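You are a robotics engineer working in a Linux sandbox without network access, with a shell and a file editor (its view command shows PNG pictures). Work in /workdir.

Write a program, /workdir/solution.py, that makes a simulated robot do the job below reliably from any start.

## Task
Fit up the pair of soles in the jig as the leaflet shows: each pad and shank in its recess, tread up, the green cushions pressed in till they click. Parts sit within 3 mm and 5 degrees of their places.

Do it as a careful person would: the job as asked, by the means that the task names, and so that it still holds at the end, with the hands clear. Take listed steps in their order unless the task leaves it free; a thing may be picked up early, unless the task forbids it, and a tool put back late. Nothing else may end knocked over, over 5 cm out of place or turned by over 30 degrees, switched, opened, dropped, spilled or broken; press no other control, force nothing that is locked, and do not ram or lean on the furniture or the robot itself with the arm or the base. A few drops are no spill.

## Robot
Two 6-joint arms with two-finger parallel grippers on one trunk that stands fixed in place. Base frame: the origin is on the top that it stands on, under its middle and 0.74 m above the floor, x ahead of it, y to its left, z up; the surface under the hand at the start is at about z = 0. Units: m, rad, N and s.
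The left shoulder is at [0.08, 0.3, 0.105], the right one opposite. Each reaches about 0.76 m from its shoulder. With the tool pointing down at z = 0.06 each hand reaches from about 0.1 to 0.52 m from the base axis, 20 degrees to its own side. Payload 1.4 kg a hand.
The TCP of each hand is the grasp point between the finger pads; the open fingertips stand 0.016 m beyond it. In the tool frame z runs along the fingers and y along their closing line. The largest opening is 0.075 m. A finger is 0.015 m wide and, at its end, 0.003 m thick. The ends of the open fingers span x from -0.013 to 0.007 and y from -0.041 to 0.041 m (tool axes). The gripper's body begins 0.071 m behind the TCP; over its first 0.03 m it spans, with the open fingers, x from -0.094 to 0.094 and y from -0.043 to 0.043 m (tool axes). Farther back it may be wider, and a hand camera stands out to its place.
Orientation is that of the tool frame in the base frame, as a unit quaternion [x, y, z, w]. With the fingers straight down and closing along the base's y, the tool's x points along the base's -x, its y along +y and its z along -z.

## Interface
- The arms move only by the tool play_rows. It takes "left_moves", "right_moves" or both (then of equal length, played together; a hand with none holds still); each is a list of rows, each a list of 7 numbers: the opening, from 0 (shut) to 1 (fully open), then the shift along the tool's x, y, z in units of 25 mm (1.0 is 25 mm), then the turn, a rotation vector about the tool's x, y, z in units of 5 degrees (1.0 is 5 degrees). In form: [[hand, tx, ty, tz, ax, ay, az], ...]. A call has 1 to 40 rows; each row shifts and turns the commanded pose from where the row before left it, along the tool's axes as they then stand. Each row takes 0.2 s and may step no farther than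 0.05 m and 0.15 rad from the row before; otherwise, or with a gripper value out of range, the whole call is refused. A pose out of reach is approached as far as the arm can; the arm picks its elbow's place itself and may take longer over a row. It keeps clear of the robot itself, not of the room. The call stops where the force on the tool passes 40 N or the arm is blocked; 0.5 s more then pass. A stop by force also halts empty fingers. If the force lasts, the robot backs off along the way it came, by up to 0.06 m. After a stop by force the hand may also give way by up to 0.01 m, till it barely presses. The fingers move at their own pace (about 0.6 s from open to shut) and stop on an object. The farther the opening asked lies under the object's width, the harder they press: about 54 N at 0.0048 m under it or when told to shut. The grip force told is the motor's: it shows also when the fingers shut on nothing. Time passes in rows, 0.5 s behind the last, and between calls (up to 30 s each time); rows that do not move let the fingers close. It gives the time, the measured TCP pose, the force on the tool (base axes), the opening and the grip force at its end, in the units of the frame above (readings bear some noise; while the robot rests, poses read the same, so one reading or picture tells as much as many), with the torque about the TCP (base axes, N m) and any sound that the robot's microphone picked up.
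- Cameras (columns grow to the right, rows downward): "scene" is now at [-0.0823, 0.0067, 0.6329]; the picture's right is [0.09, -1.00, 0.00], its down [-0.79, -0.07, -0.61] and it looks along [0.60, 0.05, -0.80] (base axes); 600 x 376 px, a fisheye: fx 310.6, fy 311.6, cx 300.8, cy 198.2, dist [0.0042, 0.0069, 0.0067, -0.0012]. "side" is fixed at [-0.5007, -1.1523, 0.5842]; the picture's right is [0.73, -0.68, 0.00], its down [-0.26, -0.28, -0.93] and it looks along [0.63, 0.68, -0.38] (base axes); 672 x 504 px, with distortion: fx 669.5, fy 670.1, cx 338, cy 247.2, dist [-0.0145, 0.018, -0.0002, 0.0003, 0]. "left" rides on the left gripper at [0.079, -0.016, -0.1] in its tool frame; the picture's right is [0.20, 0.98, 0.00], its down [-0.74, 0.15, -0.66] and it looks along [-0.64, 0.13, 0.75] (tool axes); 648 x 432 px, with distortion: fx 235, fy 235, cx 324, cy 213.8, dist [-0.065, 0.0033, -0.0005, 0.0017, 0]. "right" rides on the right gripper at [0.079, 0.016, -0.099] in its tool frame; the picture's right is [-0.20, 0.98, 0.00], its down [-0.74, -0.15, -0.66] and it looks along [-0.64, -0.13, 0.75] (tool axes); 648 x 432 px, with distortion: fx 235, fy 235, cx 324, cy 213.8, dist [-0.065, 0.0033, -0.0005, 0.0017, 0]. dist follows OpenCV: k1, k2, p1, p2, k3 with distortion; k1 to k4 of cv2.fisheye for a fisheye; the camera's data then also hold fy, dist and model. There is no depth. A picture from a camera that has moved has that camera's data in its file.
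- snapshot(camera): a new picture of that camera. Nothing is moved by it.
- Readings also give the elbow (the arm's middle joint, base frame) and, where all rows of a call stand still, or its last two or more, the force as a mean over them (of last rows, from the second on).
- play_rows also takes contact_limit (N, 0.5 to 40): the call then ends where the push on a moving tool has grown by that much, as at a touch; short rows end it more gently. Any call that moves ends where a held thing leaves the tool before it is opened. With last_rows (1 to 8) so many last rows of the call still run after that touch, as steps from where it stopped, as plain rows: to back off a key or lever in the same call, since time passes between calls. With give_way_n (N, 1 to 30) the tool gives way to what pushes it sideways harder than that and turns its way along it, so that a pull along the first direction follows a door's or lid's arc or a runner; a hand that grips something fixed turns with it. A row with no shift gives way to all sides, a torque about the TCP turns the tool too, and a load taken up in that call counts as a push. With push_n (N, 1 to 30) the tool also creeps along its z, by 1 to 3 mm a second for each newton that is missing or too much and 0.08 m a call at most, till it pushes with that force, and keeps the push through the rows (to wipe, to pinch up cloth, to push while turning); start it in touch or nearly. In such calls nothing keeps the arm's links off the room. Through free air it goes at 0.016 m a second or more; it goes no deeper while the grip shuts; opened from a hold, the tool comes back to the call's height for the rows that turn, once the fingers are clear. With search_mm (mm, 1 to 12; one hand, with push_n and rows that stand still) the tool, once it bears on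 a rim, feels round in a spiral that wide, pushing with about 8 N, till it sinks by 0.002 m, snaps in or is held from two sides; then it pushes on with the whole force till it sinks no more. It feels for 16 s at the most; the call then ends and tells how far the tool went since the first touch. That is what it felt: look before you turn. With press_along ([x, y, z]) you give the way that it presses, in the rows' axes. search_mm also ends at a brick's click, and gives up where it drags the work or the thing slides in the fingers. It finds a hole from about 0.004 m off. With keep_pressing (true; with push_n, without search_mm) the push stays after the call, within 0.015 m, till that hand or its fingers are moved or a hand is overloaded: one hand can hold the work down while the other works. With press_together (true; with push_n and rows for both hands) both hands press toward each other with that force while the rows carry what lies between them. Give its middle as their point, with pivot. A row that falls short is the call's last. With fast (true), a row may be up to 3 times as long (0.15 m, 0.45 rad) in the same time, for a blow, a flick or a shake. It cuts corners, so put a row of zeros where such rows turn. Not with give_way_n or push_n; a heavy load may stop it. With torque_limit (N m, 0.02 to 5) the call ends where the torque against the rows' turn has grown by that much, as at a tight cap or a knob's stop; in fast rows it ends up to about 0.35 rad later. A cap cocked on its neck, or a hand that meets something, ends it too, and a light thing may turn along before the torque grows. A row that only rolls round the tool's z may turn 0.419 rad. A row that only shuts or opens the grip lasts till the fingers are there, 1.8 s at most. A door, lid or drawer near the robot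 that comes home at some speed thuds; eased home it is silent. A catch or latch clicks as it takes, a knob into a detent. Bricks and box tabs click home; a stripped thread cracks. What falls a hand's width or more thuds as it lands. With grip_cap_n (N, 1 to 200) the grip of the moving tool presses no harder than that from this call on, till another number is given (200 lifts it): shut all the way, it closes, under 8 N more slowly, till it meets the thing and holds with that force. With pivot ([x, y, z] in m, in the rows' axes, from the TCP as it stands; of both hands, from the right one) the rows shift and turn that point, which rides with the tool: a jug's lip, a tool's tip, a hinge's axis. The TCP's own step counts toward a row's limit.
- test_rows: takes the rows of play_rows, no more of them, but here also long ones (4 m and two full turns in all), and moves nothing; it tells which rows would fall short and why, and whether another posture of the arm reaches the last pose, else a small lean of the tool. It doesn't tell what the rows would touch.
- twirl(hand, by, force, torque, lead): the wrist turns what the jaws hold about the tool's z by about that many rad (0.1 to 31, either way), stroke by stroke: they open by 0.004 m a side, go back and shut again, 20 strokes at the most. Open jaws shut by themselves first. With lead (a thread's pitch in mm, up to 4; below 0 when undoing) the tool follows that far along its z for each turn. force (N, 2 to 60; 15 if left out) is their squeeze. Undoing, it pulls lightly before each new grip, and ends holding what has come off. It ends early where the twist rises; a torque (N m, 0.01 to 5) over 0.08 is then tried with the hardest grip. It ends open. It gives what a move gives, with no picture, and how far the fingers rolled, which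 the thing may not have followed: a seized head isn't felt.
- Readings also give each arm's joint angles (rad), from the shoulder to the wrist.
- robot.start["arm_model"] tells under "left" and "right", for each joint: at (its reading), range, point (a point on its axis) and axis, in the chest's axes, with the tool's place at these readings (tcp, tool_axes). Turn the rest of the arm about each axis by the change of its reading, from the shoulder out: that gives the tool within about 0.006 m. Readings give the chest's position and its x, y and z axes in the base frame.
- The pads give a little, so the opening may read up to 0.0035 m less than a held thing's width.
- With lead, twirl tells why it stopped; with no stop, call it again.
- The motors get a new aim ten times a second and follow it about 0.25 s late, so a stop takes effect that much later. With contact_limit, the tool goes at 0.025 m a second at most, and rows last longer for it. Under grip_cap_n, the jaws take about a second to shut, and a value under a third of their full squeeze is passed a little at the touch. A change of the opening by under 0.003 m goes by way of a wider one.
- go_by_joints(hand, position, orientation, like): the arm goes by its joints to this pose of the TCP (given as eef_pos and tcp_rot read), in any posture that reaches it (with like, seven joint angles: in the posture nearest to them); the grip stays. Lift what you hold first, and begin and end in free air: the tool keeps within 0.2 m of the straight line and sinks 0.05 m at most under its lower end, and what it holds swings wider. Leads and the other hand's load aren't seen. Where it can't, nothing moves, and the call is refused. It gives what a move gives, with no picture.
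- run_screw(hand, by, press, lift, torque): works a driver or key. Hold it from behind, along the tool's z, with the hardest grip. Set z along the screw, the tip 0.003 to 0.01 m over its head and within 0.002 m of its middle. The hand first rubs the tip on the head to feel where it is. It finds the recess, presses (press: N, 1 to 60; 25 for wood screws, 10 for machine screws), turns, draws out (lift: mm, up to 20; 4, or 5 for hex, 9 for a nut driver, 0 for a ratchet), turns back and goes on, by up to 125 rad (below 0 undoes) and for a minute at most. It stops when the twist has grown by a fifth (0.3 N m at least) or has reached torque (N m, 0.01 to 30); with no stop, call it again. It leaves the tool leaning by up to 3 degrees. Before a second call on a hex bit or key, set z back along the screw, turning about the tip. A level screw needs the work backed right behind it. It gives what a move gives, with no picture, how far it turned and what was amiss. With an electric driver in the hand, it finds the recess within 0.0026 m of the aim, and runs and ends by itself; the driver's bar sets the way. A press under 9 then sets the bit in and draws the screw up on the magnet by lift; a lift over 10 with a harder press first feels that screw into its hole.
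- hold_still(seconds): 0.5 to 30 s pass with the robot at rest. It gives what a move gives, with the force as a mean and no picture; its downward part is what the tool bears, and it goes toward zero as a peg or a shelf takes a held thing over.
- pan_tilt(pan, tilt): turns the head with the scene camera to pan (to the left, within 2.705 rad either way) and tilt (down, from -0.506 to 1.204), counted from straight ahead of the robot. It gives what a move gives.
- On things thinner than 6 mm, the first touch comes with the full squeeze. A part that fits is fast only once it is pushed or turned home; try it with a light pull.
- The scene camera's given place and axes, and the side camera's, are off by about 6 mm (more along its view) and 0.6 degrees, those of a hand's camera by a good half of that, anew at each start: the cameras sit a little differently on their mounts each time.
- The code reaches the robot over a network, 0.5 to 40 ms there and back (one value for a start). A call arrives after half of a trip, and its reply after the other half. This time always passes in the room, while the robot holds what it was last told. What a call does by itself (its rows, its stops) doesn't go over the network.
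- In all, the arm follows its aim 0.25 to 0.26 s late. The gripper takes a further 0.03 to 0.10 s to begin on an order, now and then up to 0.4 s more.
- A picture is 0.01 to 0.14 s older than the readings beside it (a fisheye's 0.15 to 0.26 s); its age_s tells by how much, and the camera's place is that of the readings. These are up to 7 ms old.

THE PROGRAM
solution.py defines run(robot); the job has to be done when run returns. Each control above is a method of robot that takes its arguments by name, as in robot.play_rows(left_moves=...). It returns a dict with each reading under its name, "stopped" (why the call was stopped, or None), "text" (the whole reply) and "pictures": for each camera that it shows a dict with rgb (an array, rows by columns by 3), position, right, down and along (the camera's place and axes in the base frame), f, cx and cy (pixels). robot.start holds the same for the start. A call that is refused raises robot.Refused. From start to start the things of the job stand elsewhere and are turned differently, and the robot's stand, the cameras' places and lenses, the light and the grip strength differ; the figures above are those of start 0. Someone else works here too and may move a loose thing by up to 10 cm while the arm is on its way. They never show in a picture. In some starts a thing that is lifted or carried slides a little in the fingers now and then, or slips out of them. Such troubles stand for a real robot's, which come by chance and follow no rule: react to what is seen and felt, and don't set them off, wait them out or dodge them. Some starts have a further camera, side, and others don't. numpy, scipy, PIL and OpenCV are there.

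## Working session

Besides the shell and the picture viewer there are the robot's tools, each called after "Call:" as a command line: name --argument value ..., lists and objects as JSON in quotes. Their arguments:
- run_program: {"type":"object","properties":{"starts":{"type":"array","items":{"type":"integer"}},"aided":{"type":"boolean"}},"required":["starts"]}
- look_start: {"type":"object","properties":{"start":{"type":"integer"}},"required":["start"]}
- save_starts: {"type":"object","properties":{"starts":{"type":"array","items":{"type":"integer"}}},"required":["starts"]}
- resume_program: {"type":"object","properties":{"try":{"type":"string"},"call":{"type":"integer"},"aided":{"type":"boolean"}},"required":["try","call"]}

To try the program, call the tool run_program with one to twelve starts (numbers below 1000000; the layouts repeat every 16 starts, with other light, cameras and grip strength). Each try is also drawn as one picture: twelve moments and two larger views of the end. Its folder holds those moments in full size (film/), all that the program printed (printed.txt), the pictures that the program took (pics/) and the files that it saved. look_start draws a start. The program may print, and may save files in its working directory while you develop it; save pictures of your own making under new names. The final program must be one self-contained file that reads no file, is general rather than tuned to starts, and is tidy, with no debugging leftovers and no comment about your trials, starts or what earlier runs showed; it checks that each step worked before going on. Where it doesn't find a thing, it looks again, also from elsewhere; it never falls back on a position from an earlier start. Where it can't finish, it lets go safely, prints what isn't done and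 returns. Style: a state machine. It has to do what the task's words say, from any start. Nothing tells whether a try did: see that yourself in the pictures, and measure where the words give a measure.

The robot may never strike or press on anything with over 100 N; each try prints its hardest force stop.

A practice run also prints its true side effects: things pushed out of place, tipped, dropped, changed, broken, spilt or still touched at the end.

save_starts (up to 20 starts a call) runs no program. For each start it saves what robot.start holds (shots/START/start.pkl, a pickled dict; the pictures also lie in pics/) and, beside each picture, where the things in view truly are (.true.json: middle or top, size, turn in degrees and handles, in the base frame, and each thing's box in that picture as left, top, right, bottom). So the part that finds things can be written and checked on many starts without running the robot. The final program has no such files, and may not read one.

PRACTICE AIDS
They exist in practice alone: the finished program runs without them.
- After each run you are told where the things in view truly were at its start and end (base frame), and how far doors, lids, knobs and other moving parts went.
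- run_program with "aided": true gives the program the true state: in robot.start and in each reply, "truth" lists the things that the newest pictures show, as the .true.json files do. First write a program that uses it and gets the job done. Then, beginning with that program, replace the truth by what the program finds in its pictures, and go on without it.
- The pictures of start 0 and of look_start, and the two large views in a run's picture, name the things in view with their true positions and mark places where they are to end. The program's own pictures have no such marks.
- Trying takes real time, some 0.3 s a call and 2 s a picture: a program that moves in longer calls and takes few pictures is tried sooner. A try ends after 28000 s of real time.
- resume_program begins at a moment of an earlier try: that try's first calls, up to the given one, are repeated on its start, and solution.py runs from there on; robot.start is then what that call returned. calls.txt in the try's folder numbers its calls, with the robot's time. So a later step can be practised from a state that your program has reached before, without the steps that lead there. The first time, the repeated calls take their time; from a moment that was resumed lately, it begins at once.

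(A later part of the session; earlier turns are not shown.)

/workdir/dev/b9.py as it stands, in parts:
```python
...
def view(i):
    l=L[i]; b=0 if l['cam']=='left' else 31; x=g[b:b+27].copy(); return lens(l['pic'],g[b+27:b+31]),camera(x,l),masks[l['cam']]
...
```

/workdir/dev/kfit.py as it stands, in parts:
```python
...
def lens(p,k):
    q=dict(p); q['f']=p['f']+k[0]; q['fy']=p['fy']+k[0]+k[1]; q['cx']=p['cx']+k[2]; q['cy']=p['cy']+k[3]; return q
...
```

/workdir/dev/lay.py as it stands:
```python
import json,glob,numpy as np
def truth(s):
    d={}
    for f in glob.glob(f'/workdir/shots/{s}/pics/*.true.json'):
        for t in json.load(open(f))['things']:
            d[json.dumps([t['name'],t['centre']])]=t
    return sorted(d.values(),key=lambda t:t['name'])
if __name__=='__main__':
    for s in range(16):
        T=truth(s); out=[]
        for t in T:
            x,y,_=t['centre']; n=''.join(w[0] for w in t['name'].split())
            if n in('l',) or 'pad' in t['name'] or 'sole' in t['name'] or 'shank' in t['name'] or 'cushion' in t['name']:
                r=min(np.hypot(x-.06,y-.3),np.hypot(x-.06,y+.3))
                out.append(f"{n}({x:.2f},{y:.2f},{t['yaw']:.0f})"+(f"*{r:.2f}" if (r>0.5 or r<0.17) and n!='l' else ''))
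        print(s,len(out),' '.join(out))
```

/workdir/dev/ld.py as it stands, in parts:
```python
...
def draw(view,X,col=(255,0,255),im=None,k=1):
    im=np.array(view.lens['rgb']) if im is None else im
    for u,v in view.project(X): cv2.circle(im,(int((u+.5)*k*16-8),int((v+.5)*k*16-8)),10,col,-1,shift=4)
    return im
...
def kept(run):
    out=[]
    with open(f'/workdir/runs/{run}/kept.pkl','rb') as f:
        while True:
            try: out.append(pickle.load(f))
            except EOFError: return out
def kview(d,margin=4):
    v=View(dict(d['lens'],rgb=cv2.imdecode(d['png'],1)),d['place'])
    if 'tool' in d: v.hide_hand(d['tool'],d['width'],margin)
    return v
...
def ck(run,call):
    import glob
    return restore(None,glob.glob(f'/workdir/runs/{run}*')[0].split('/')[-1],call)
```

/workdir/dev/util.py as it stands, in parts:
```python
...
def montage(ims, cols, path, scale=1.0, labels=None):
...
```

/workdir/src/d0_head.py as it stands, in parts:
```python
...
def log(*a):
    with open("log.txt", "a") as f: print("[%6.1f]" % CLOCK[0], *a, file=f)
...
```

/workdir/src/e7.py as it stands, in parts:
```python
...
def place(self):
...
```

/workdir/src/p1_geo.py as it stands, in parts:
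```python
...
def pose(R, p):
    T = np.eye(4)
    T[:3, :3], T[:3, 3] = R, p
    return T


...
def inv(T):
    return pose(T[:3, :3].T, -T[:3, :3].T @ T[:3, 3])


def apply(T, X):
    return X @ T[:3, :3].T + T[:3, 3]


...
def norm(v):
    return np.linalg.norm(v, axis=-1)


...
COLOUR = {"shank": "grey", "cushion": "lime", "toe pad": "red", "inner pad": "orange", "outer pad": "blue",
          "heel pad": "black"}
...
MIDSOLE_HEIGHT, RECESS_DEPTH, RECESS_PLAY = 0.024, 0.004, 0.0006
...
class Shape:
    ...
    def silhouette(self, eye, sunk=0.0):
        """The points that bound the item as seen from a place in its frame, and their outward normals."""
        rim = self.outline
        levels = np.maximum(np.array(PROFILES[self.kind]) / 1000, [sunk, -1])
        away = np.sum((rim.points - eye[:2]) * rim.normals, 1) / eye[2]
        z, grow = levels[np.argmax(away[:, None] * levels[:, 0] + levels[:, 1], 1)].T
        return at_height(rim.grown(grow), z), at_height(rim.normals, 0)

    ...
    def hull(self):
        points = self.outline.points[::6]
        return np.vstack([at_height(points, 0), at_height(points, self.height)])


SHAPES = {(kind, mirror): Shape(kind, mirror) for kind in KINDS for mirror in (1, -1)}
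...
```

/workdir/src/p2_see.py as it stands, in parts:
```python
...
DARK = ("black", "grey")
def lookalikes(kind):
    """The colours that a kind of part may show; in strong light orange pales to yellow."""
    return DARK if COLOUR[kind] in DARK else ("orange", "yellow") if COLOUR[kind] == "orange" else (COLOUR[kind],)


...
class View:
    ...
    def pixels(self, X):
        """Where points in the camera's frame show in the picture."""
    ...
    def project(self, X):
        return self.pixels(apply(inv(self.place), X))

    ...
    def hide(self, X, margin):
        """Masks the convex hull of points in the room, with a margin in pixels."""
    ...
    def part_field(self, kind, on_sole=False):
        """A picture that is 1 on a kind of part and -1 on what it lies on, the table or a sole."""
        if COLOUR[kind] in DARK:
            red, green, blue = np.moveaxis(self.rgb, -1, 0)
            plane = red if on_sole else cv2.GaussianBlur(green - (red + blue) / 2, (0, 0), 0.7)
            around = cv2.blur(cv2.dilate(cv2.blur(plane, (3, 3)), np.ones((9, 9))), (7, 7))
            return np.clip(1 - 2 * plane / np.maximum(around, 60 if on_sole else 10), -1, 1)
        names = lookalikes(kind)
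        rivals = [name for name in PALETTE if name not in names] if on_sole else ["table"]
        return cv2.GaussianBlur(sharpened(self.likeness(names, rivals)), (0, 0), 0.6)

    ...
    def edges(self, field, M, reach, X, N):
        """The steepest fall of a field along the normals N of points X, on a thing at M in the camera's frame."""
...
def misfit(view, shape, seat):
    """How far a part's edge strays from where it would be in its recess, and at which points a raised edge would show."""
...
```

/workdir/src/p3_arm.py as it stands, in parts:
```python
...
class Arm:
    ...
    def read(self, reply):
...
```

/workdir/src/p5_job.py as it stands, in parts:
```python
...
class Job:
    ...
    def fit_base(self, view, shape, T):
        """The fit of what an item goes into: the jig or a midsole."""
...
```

View /workdir/runs/020_start5/film.png

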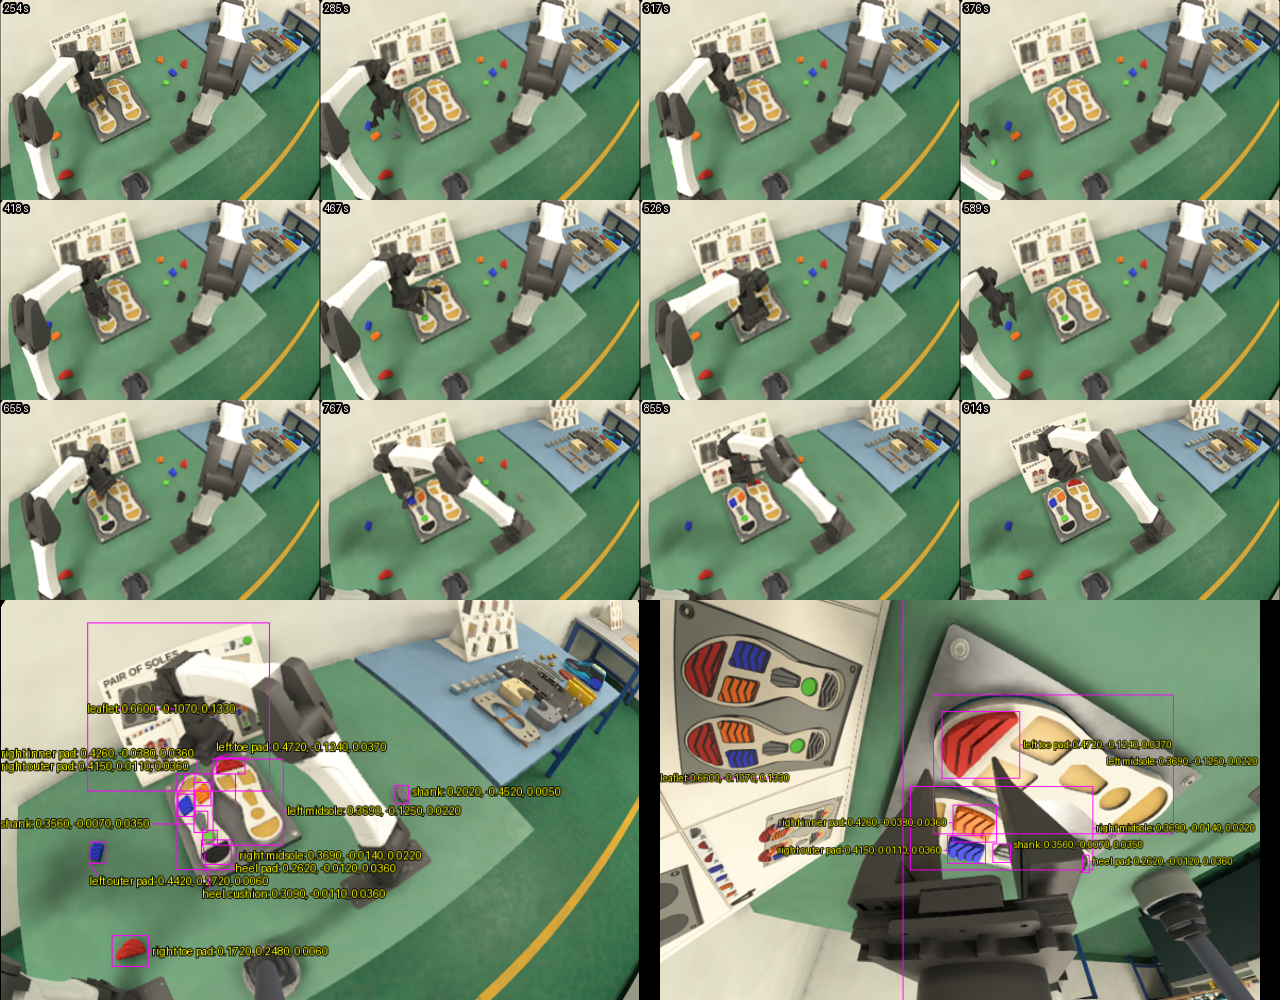

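```bash
cd /workdir/dev; cat w4.py; cat > w10.py <<'EOF'
from w4 import *
import os,pickle
cases=[]
for run in ('019','020'):
    K=kept(run+'_start5')
    L=open(f'../runs/{run}_start5/log.txt').read().split('\n'); cur=None; 
    for n,l in enumerate(L):
        w=l[9:].split()
        if w[:1]==['CK'] and w[2]=='place': cur=ck(run,int(w[1]))[0]
        if w[:1]==['pic'] and (w[2]=='views' or 'AFTER' in L[n+1]):
            if 'AFTER' in L[n+1]: tr=L[n+1][15:]
            job=cur; shape=job.thing.shape; v2=kview(K[int(w[1])])
            v2.hide(apply(job.target,shape.hull()),6); base=job.fit_base(v2,shape,job.target@inv(shape.seat))
            cases.append((run,int(w[1]),shape.kind,shape.mirror,base.pose@shape.seat,K[int(w[1])],tr))
pickle.dump(cases,open('seatcases.pkl','wb'))
ims=[]
for run,k,kind,m,seat,d,tr in cases:
    shape=SHAPES[kind,m]; v=kview(d)
    mm,cov=misfit(v,shape,seat); print(run,k,kind,round(mm*1e3,1),round(cov.mean(),2),tr)
    if COLOUR[kind] in DARK:
        X=apply(seat,shape.silhouette(apply(inv(seat),v.place[:3,3]),RECESS_DEPTH)[0]); c=np.int32(v.project(X).mean(0))
        f=np.uint8(np.dstack([(v.part_field(kind,True)+1)*127]*3))
        for im in (np.array(v.lens['rgb']),f):
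            im=cv2.resize(im,None,fx=3,fy=3,interpolation=cv2.INTER_CUBIC); draw(v,X,im=im,k=3)
            ims.append(im[max(0,c[1]*3-130):c[1]*3+130,max(0,c[0]*3-130):c[0]*3+130])
montage(ims[:24],6,'/workdir/v/a.png',0.9)
EOF
python w10.py
```

```text
from ld import *
K=kept('015_start5')
def crop(v,X,pts=None,half=55,k=4,im=None):
    c=v.project(X).mean(0).astype(int); im=np.array(v.lens['rgb']) if im is None else im
    if im.ndim==2: im=cv2.cvtColor(np.uint8(np.clip(im*127+128,0,255)),cv2.COLOR_GRAY2RGB)
    big=cv2.resize(im,None,fx=k,fy=k,interpolation=cv2.INTER_CUBIC)
    if pts is not None: big=draw(v,pts,im=big,k=k)
    return big[max(0,(c[1]-40)*k):(c[1]+40)*k,max(0,(c[0]-half)*k):(c[0]+half)*k]
if __name__=='__main__':
  ims=[]
  for i in (12,13,14):
    v=kview(K[i]); sh,fit=identify_part(v,'shank',np.array([0.285,0.267])); print(fit.support,fit.pose[:3,3],np.degrees(heading(fit.pose)))
    X=apply(fit.pose,sh.silhouette(apply(inv(fit.pose),v.place[:3,3]))[0])
    ims+=[crop(v,X),crop(v,X,X),crop(v,X,X,im=v.part_field('shank'))]
  montage(ims,3,'/workdir/v/a.png',1)
019 15 shank 6.0 0.39 ([0.358, -0.009, 0.035], -92.0, 0, [0.03, 0.04])
019 31 cushion 5.8 0.34 ([0.305, -0.009, 0.038], 21.0, 14, [0.028, 0.048])
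019 47 heel pad 6.0 0.22 ([0.26, -0.017, 0.039], -91.0, 5, [0.03, 0.047])
019 66 outer pad 6.0 0.24 ([0.409, -0.153, 0.04], -92.0, 0, [0.034, 0.045])
019 82 inner pad 6.0 0.34 ([0.424, -0.031, 0.039], -93.0, 8, [0.03, 0.048])
019 101 toe pad 2.4 0.24 ([0.471, -0.125, 0.037], -89.0, 7, [0.028, 0.047])
020 16 shank 6.0 0.24 ([0.358, -0.007, 0.035], -89.0, 0, [0.03, 0.04])
020 17 shank 6.0 0.38 ([0.358, -0.007, 0.035], -89.0, 0, [0.03, 0.04])
020 31 cushion 1.5 0.35 ([0.31, -0.013, 0.036], 75.0, 0, [0.031, 0.041])
020 32 cushion 1.5 0.31 ([0.31, -0.013, 0.036], 75.0, 0, [0.031, 0.041])
020 33 cushion 1.1 0.32 ([0.31, -0.013, 0.036], 75.0, 0, [0.031, 0.041])
020 47 heel pad 0.9 0.22 ([0.263, -0.014, 0.036], -88.0, 0, [0.03, 0.041])
020 48 heel pad 1.4 0.39 ([0.263, -0.014, 0.036], -88.0, 0, [0.03, 0.041])
020 49 heel pad 0.9 0.33 ([0.263, -0.014, 0.036], -88.0, 0, [0.03, 0.041])
020 63 inner pad 2.1 0.36 ([0.426, -0.038, 0.036], -91.0, 0, [0.03, 0.041])
020 64 inner pad 1.2 0.3 ([0.426, -0.038, 0.036], -91.0, 0, [0.03, 0.041])
020 78 outer pad 2.4 0.25 ([0.415, 0.011, 0.036], -89.0, 0, [0.03, 0.041])
020 79 outer pad 1.9 0.49 ([0.415, 0.011, 0.036], -89.0, 0, [0.03, 0.041])
020 96 toe pad 1.3 0.23 ([0.472, -0.124, 0.037], -92.0, 4, [0.029, 0.046])
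020 97 toe pad 2.0 0.49 ([0.472, -0.124, 0.037], -92.0, 4, [0.029, 0.046])
```

View /workdir/v/a.png

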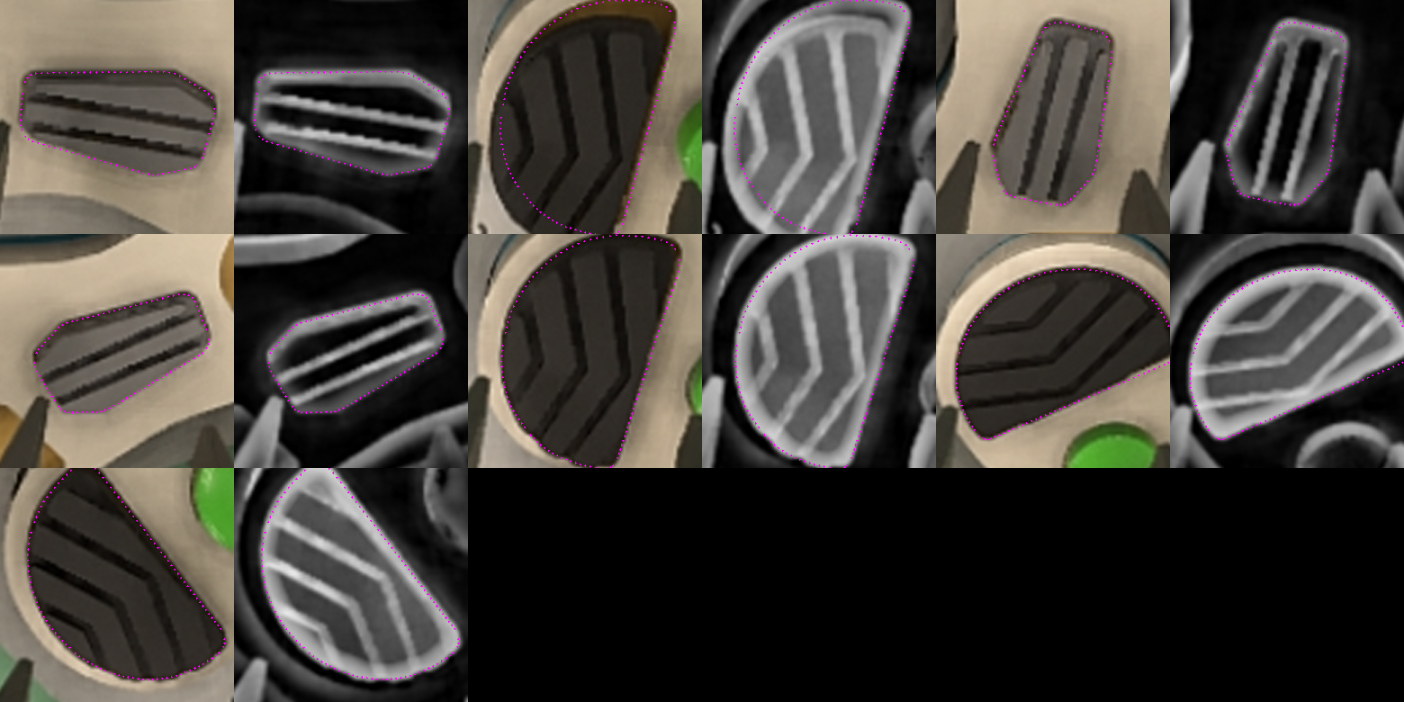

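```bash
cd /workdir; grep -h "TRIAL left toe" runs/020_start5/log.txt runs/019_start5/log.txt | cut -c1-220
python - <<'EOF'
import re
p='/workdir/src/p2_see.py'; s=open(p).read()
old=s[s.index("        if COLOUR[kind] in DARK:\n            red, green, blue = np.moveaxis"):s.index("        names = lookalikes(kind)\n")]
new='''        if COLOUR[kind] in DARK:
            red, green, blue = np.moveaxis(self.rgb, -1, 0)
            if on_sole:
                around = cv2.blur(cv2.dilate(cv2.blur(red, (3, 3)), np.ones((25, 25))), (15, 15))
                return np.clip((0.76 - red / np.maximum(around, 0.6 * np.percentile(red, 95))) / 0.15, -1, 1)
            greenness = cv2.GaussianBlur(green - (red + blue) / 2, (0, 0), 0.7)
            around = cv2.blur(cv2.dilate(cv2.blur(greenness, (3, 3)), np.ones((9, 9))), (7, 7))
            return np.clip(1 - 2 * greenness / np.maximum(around, 10), -1, 1)
'''
s=s.replace(old,new); open(p,'w').write(s)
EOF
cd dev; python w10.py
```

```text
[ 855.4] TRIAL left toe pad 210 3.2 [-0. -0.  0.] (-5.3 -1.0 6.8) (-4.4 -1.5 -2.3) (-0.3 -1.5 -3.8) (5.8 0.5 1.0) -> 0.83 [ -0.9   0.5   2.6  -2.8   7.9 -16.1] (1, [0.032, 0.044])
[ 868.8] TRIAL left toe pad 315 2.2 [ 0.2 -1.2  1. ] (-7.5 -1.2 5.1) (-7.4 -0.5 -1.0) (-4.0 0.3 -0.9) (3.5 0.7 0.6) -> 0.81 [-0.5 -0.   0.6 -7.9 -5.2 26.5] (1, [0.03, 0.043])
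[ 881.8] TRIAL left toe pad 210 3.2 [ 0.2  1.2 -1. ] (-5.8 -1.4 7.3) (-4.8 -0.2 -2.5) (-0.9 -0.8 -3.1) (5.0 -0.3 1.6) -> 0.83 [ -0.8   0.3   2.5  -7.1  10.7 -27. ] (1, [0.032, 0.044])
[ 895.1] TRIAL left toe pad 315 2.2 [ 0.8 -0.9 -1. ] (-7.8 0.0 6.8) (-5.8 -0.6 -1.7) (-2.7 0.3 -1.5) (3.2 1.0 0.2) -> 0.84 [ 0.3 -0.3  0.4 -4.2 -4.4  0.2] (1, [0.03, 0.042])
[ 908.0] TRIAL left toe pad 210 3.2 [ 1.2  0.  -1. ] (-5.6 -1.9 8.0) (-5.4 -1.2 -2.4) (-1.0 -1.7 -2.7) (3.7 -1.3 3.6) -> 0.81 [  1.1   0.4   2.9   3.6  11.7 -35.9] (1, [0.033, 0.045])
[ 711.4] TRIAL left toe pad 210 2.3 [-0. -0.  0.] [-2.1  0.3 -1.2] -> 0.71 [-0.7  0.4  2.  -1.8 -1.4 -2.1] (1, [0.032, 0.044])
[ 719.2] TRIAL left toe pad 315 1.7 [ 0.2 -1.5  1.5] [ 3.3 -7.5 -0.9] -> 0.77 [  2.8  -6.6   3.3 -20.   -0.9  29. ] (2, [0.033, 0.046])
[ 727.3] TRIAL left toe pad 0 -0.3 [ 0.2  1.5 -1.5] [ 1.3  0.3 -2.1] -> 0.73 [  0.6   0.4   1.8   7.3  -9.  -29.3] (1, [0.032, 0.044])
[ 735.0] TRIAL left toe pad 210 2.3 [ 1.  -1.1 -1.5] [ 0.1 -0.7 -1.7] -> 0.74 [ -1.2  -1.3   3.    9.5  -2.  -29.8] (0, [0.034, 0.045])
[ 742.7] TRIAL left toe pad 315 1.7 [ 1.5  0.  -1.5] [ 3.9 -8.4 -2.3] -> 0.74 [  5.1  -6.5   3.3 -27.1  -0.7 -26.6] (3, [0.033, 0.046])
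[ 750.6] TRIAL left toe pad 0 -0.3 [ 0.4 -1.4  1.5] [ 1.1 -0.3 -2.7] -> 0.72 [-0.4 -1.9  3.4  5.   0.3 34.4] (1, [0.034, 0.046])
019 15 shank 2.4 0.39 ([0.358, -0.009, 0.035], -92.0, 0, [0.03, 0.04])
019 31 cushion 5.8 0.34 ([0.305, -0.009, 0.038], 21.0, 14, [0.028, 0.048])
019 47 heel pad 6.0 0.22 ([0.26, -0.017, 0.039], -91.0, 5, [0.03, 0.047])
019 66 outer pad 6.0 0.24 ([0.409, -0.153, 0.04], -92.0, 0, [0.034, 0.045])
019 82 inner pad 6.0 0.34 ([0.424, -0.031, 0.039], -93.0, 8, [0.03, 0.048])
019 101 toe pad 2.4 0.24 ([0.471, -0.125, 0.037], -89.0, 7, [0.028, 0.047])
020 16 shank 1.3 0.24 ([0.358, -0.007, 0.035], -89.0, 0, [0.03, 0.04])
020 17 shank 1.4 0.38 ([0.358, -0.007, 0.035], -89.0, 0, [0.03, 0.04])
020 31 cushion 1.5 0.35 ([0.31, -0.013, 0.036], 75.0, 0, [0.031, 0.041])
020 32 cushion 1.5 0.31 ([0.31, -0.013, 0.036], 75.0, 0, [0.031, 0.041])
020 33 cushion 1.1 0.32 ([0.31, -0.013, 0.036], 75.0, 0, [0.031, 0.041])
020 47 heel pad 1.5 0.22 ([0.263, -0.014, 0.036], -88.0, 0, [0.03, 0.041])
020 48 heel pad 1.5 0.38 ([0.263, -0.014, 0.036], -88.0, 0, [0.03, 0.041])
020 49 heel pad 3.9 0.33 ([0.263, -0.014, 0.036], -88.0, 0, [0.03, 0.041])
020 63 inner pad 2.1 0.36 ([0.426, -0.038, 0.036], -91.0, 0, [0.03, 0.041])
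020 64 inner pad 1.2 0.3 ([0.426, -0.038, 0.036], -91.0, 0, [0.03, 0.041])
020 78 outer pad 2.4 0.25 ([0.415, 0.011, 0.036], -89.0, 0, [0.03, 0.041])
020 79 outer pad 1.9 0.49 ([0.415, 0.011, 0.036], -89.0, 0, [0.03, 0.041])
020 96 toe pad 1.3 0.23 ([0.472, -0.124, 0.037], -92.0, 4, [0.029, 0.046])
020 97 toe pad 2.0 0.49 ([0.472, -0.124, 0.037], -92.0, 4, [0.029, 0.046])
```

View /workdir/v/a.png

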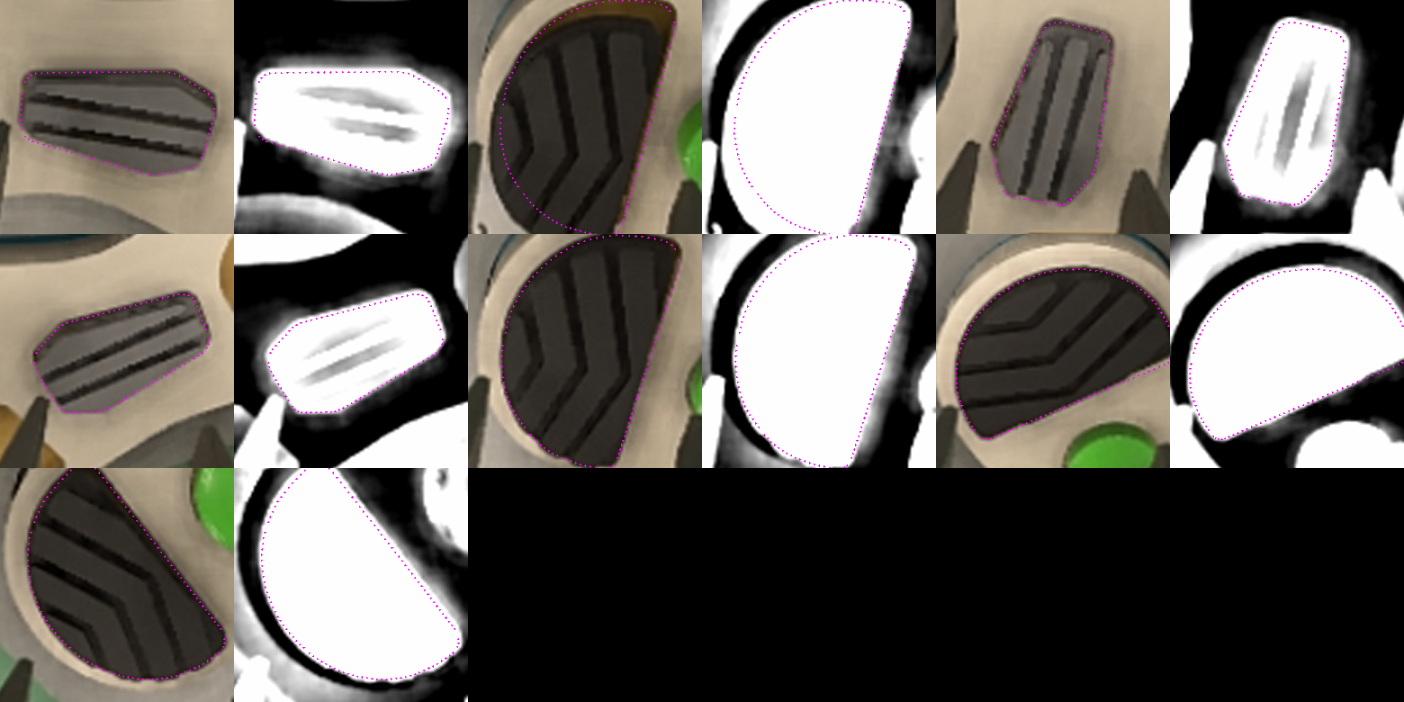

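```bash
cd /workdir; python - <<'EOF'
p='/workdir/src/p2_see.py'; s=open(p).read()
old=s[s.index("        if COLOUR[kind] in DARK:\n            red, green, blue = np.moveaxis"):s.index("        names = lookalikes(kind)\n")]
new='''        if COLOUR[kind] in DARK:
            red, green, blue = np.moveaxis(self.rgb, -1, 0)
            if on_sole:
                return -2 * np.log(cv2.morphologyEx(red + 20, cv2.MORPH_CLOSE, np.ones((7, 7))))
            greenness = cv2.GaussianBlur(green - (red + blue) / 2, (0, 0), 0.7)
            around = cv2.blur(cv2.dilate(cv2.blur(greenness, (3, 3)), np.ones((9, 9))), (7, 7))
            return np.clip(1 - 2 * greenness / np.maximum(around, 10), -1, 1)
'''
s=s.replace(old,new).replace('"""A picture that is 1 on a kind of part and -1 on what it lies on, the table or a sole."""','"""A picture that falls at the edge of a kind of part, toward what it lies on: the table or a sole."""'); open(p,'w').write(s)
EOF
cd dev; python w10.py | grep -E "shank|heel"
```

```text
019 15 shank 6.0 0.39 ([0.358, -0.009, 0.035], -92.0, 0, [0.03, 0.04])
019 47 heel pad 6.5 0.22 ([0.26, -0.017, 0.039], -91.0, 5, [0.03, 0.047])
020 16 shank 1.1 0.24 ([0.358, -0.007, 0.035], -89.0, 0, [0.03, 0.04])
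020 17 shank 1.3 0.38 ([0.358, -0.007, 0.035], -89.0, 0, [0.03, 0.04])
020 47 heel pad 0.9 0.22 ([0.263, -0.014, 0.036], -88.0, 0, [0.03, 0.041])
020 48 heel pad 1.4 0.39 ([0.263, -0.014, 0.036], -88.0, 0, [0.03, 0.041])
020 49 heel pad 0.9 0.33 ([0.263, -0.014, 0.036], -88.0, 0, [0.03, 0.041])
```

```bash
cd /workdir/dev; cat > w11.py <<'EOF'
from ld import *
cases=pickle.load(open('seatcases.pkl','rb'))
run,k,kind,m,seat,d,tr=cases[0]; shape=SHAPES[kind,m]; view=kview(d)
M = inv(view.place) @ seat; eye = inv(M)[:3, 3]; X, N = shape.silhouette(eye, RECESS_DEPTH); uv = view.pixels(apply(M, X))
reach = max(3, int(0.006 * view.lens["f"] / norm(eye))); f=view.part_field(shape.kind, True)
found, normal, strength, shown = view.edges(f, M, reach, X, N)
print(reach); print(strength.round(2)); print(np.sum((found - uv) * normal, 1).round(1))
c=np.int32(uv.mean(0)); im=cv2.resize(np.uint8(np.clip((f-f.min())*80,0,255)),None,fx=6,fy=6,interpolation=cv2.INTER_NEAREST); im=cv2.cvtColor(im,cv2.COLOR_GRAY2RGB)
for u,v in found: cv2.circle(im,(int(u*6+3),int(v*6+3)),2,(255,0,255),-1)
montage([im[c[1]*6-200:c[1]*6+200,c[0]*6-300:c[0]*6+300]],1,'/workdir/v/a.png',1)
EOF
python w11.py
```

```text
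8
[0.5  0.51 0.47 0.5  0.51 0.57 0.62 0.68 0.72 0.71 0.65 0.61 0.59 0.58 0.58 0.59 0.6  0.6  0.61 0.57 0.56 0.53 0.53 0.53 0.53 0.53 0.55 0.55 0.55 0.56 0.67 0.79 0.72 0.78 0.73 0.62 0.63 0.61 0.59
 0.56 0.53 0.49 0.52 0.68 0.7  0.73 0.68 0.63 0.6  0.6  0.71 0.72 0.65 0.58 0.52 0.47 0.43 0.36 0.41 0.39 0.37 0.42 0.42 0.4  0.5  0.49 0.49 0.5  0.5  0.52 0.52 0.55 0.51 0.55 0.67 0.53 0.45 0.56
 0.49 0.44 0.33 0.27 0.29 0.27 0.27 0.33 0.4  0.51]
[ 1.9  1.9  1.8  1.8  1.7  1.7  1.5  1.6  1.6  1.8  1.5  1.5  1.6  1.6  1.6  1.7  1.7  1.8  1.8  1.8  1.9  1.9  1.9  1.9  1.9  2.   1.9  1.9  1.9  1.7  1.5  1.5  1.4  1.4  1.4  0.5  0.9  0.9  0.9
  0.9  0.7  0.4 -0.6 -1.3 -1.1 -0.7 -0.8 -0.7 -0.5 -0.6 -0.6 -0.4 -0.5 -0.3 -0.1 -0.3 -0.   0.2 -0.  -0.1 -0.1  0.1  0.4  0.5  0.5  0.2 -0.2 -0.2 -0.2  0.3  0.3  0.6  0.6  0.4  0.6  0.8  0.5  1.
  0.8  0.7  0.6  2.9  1.7  2.1  1.7  1.6  1.4  1.4]
```

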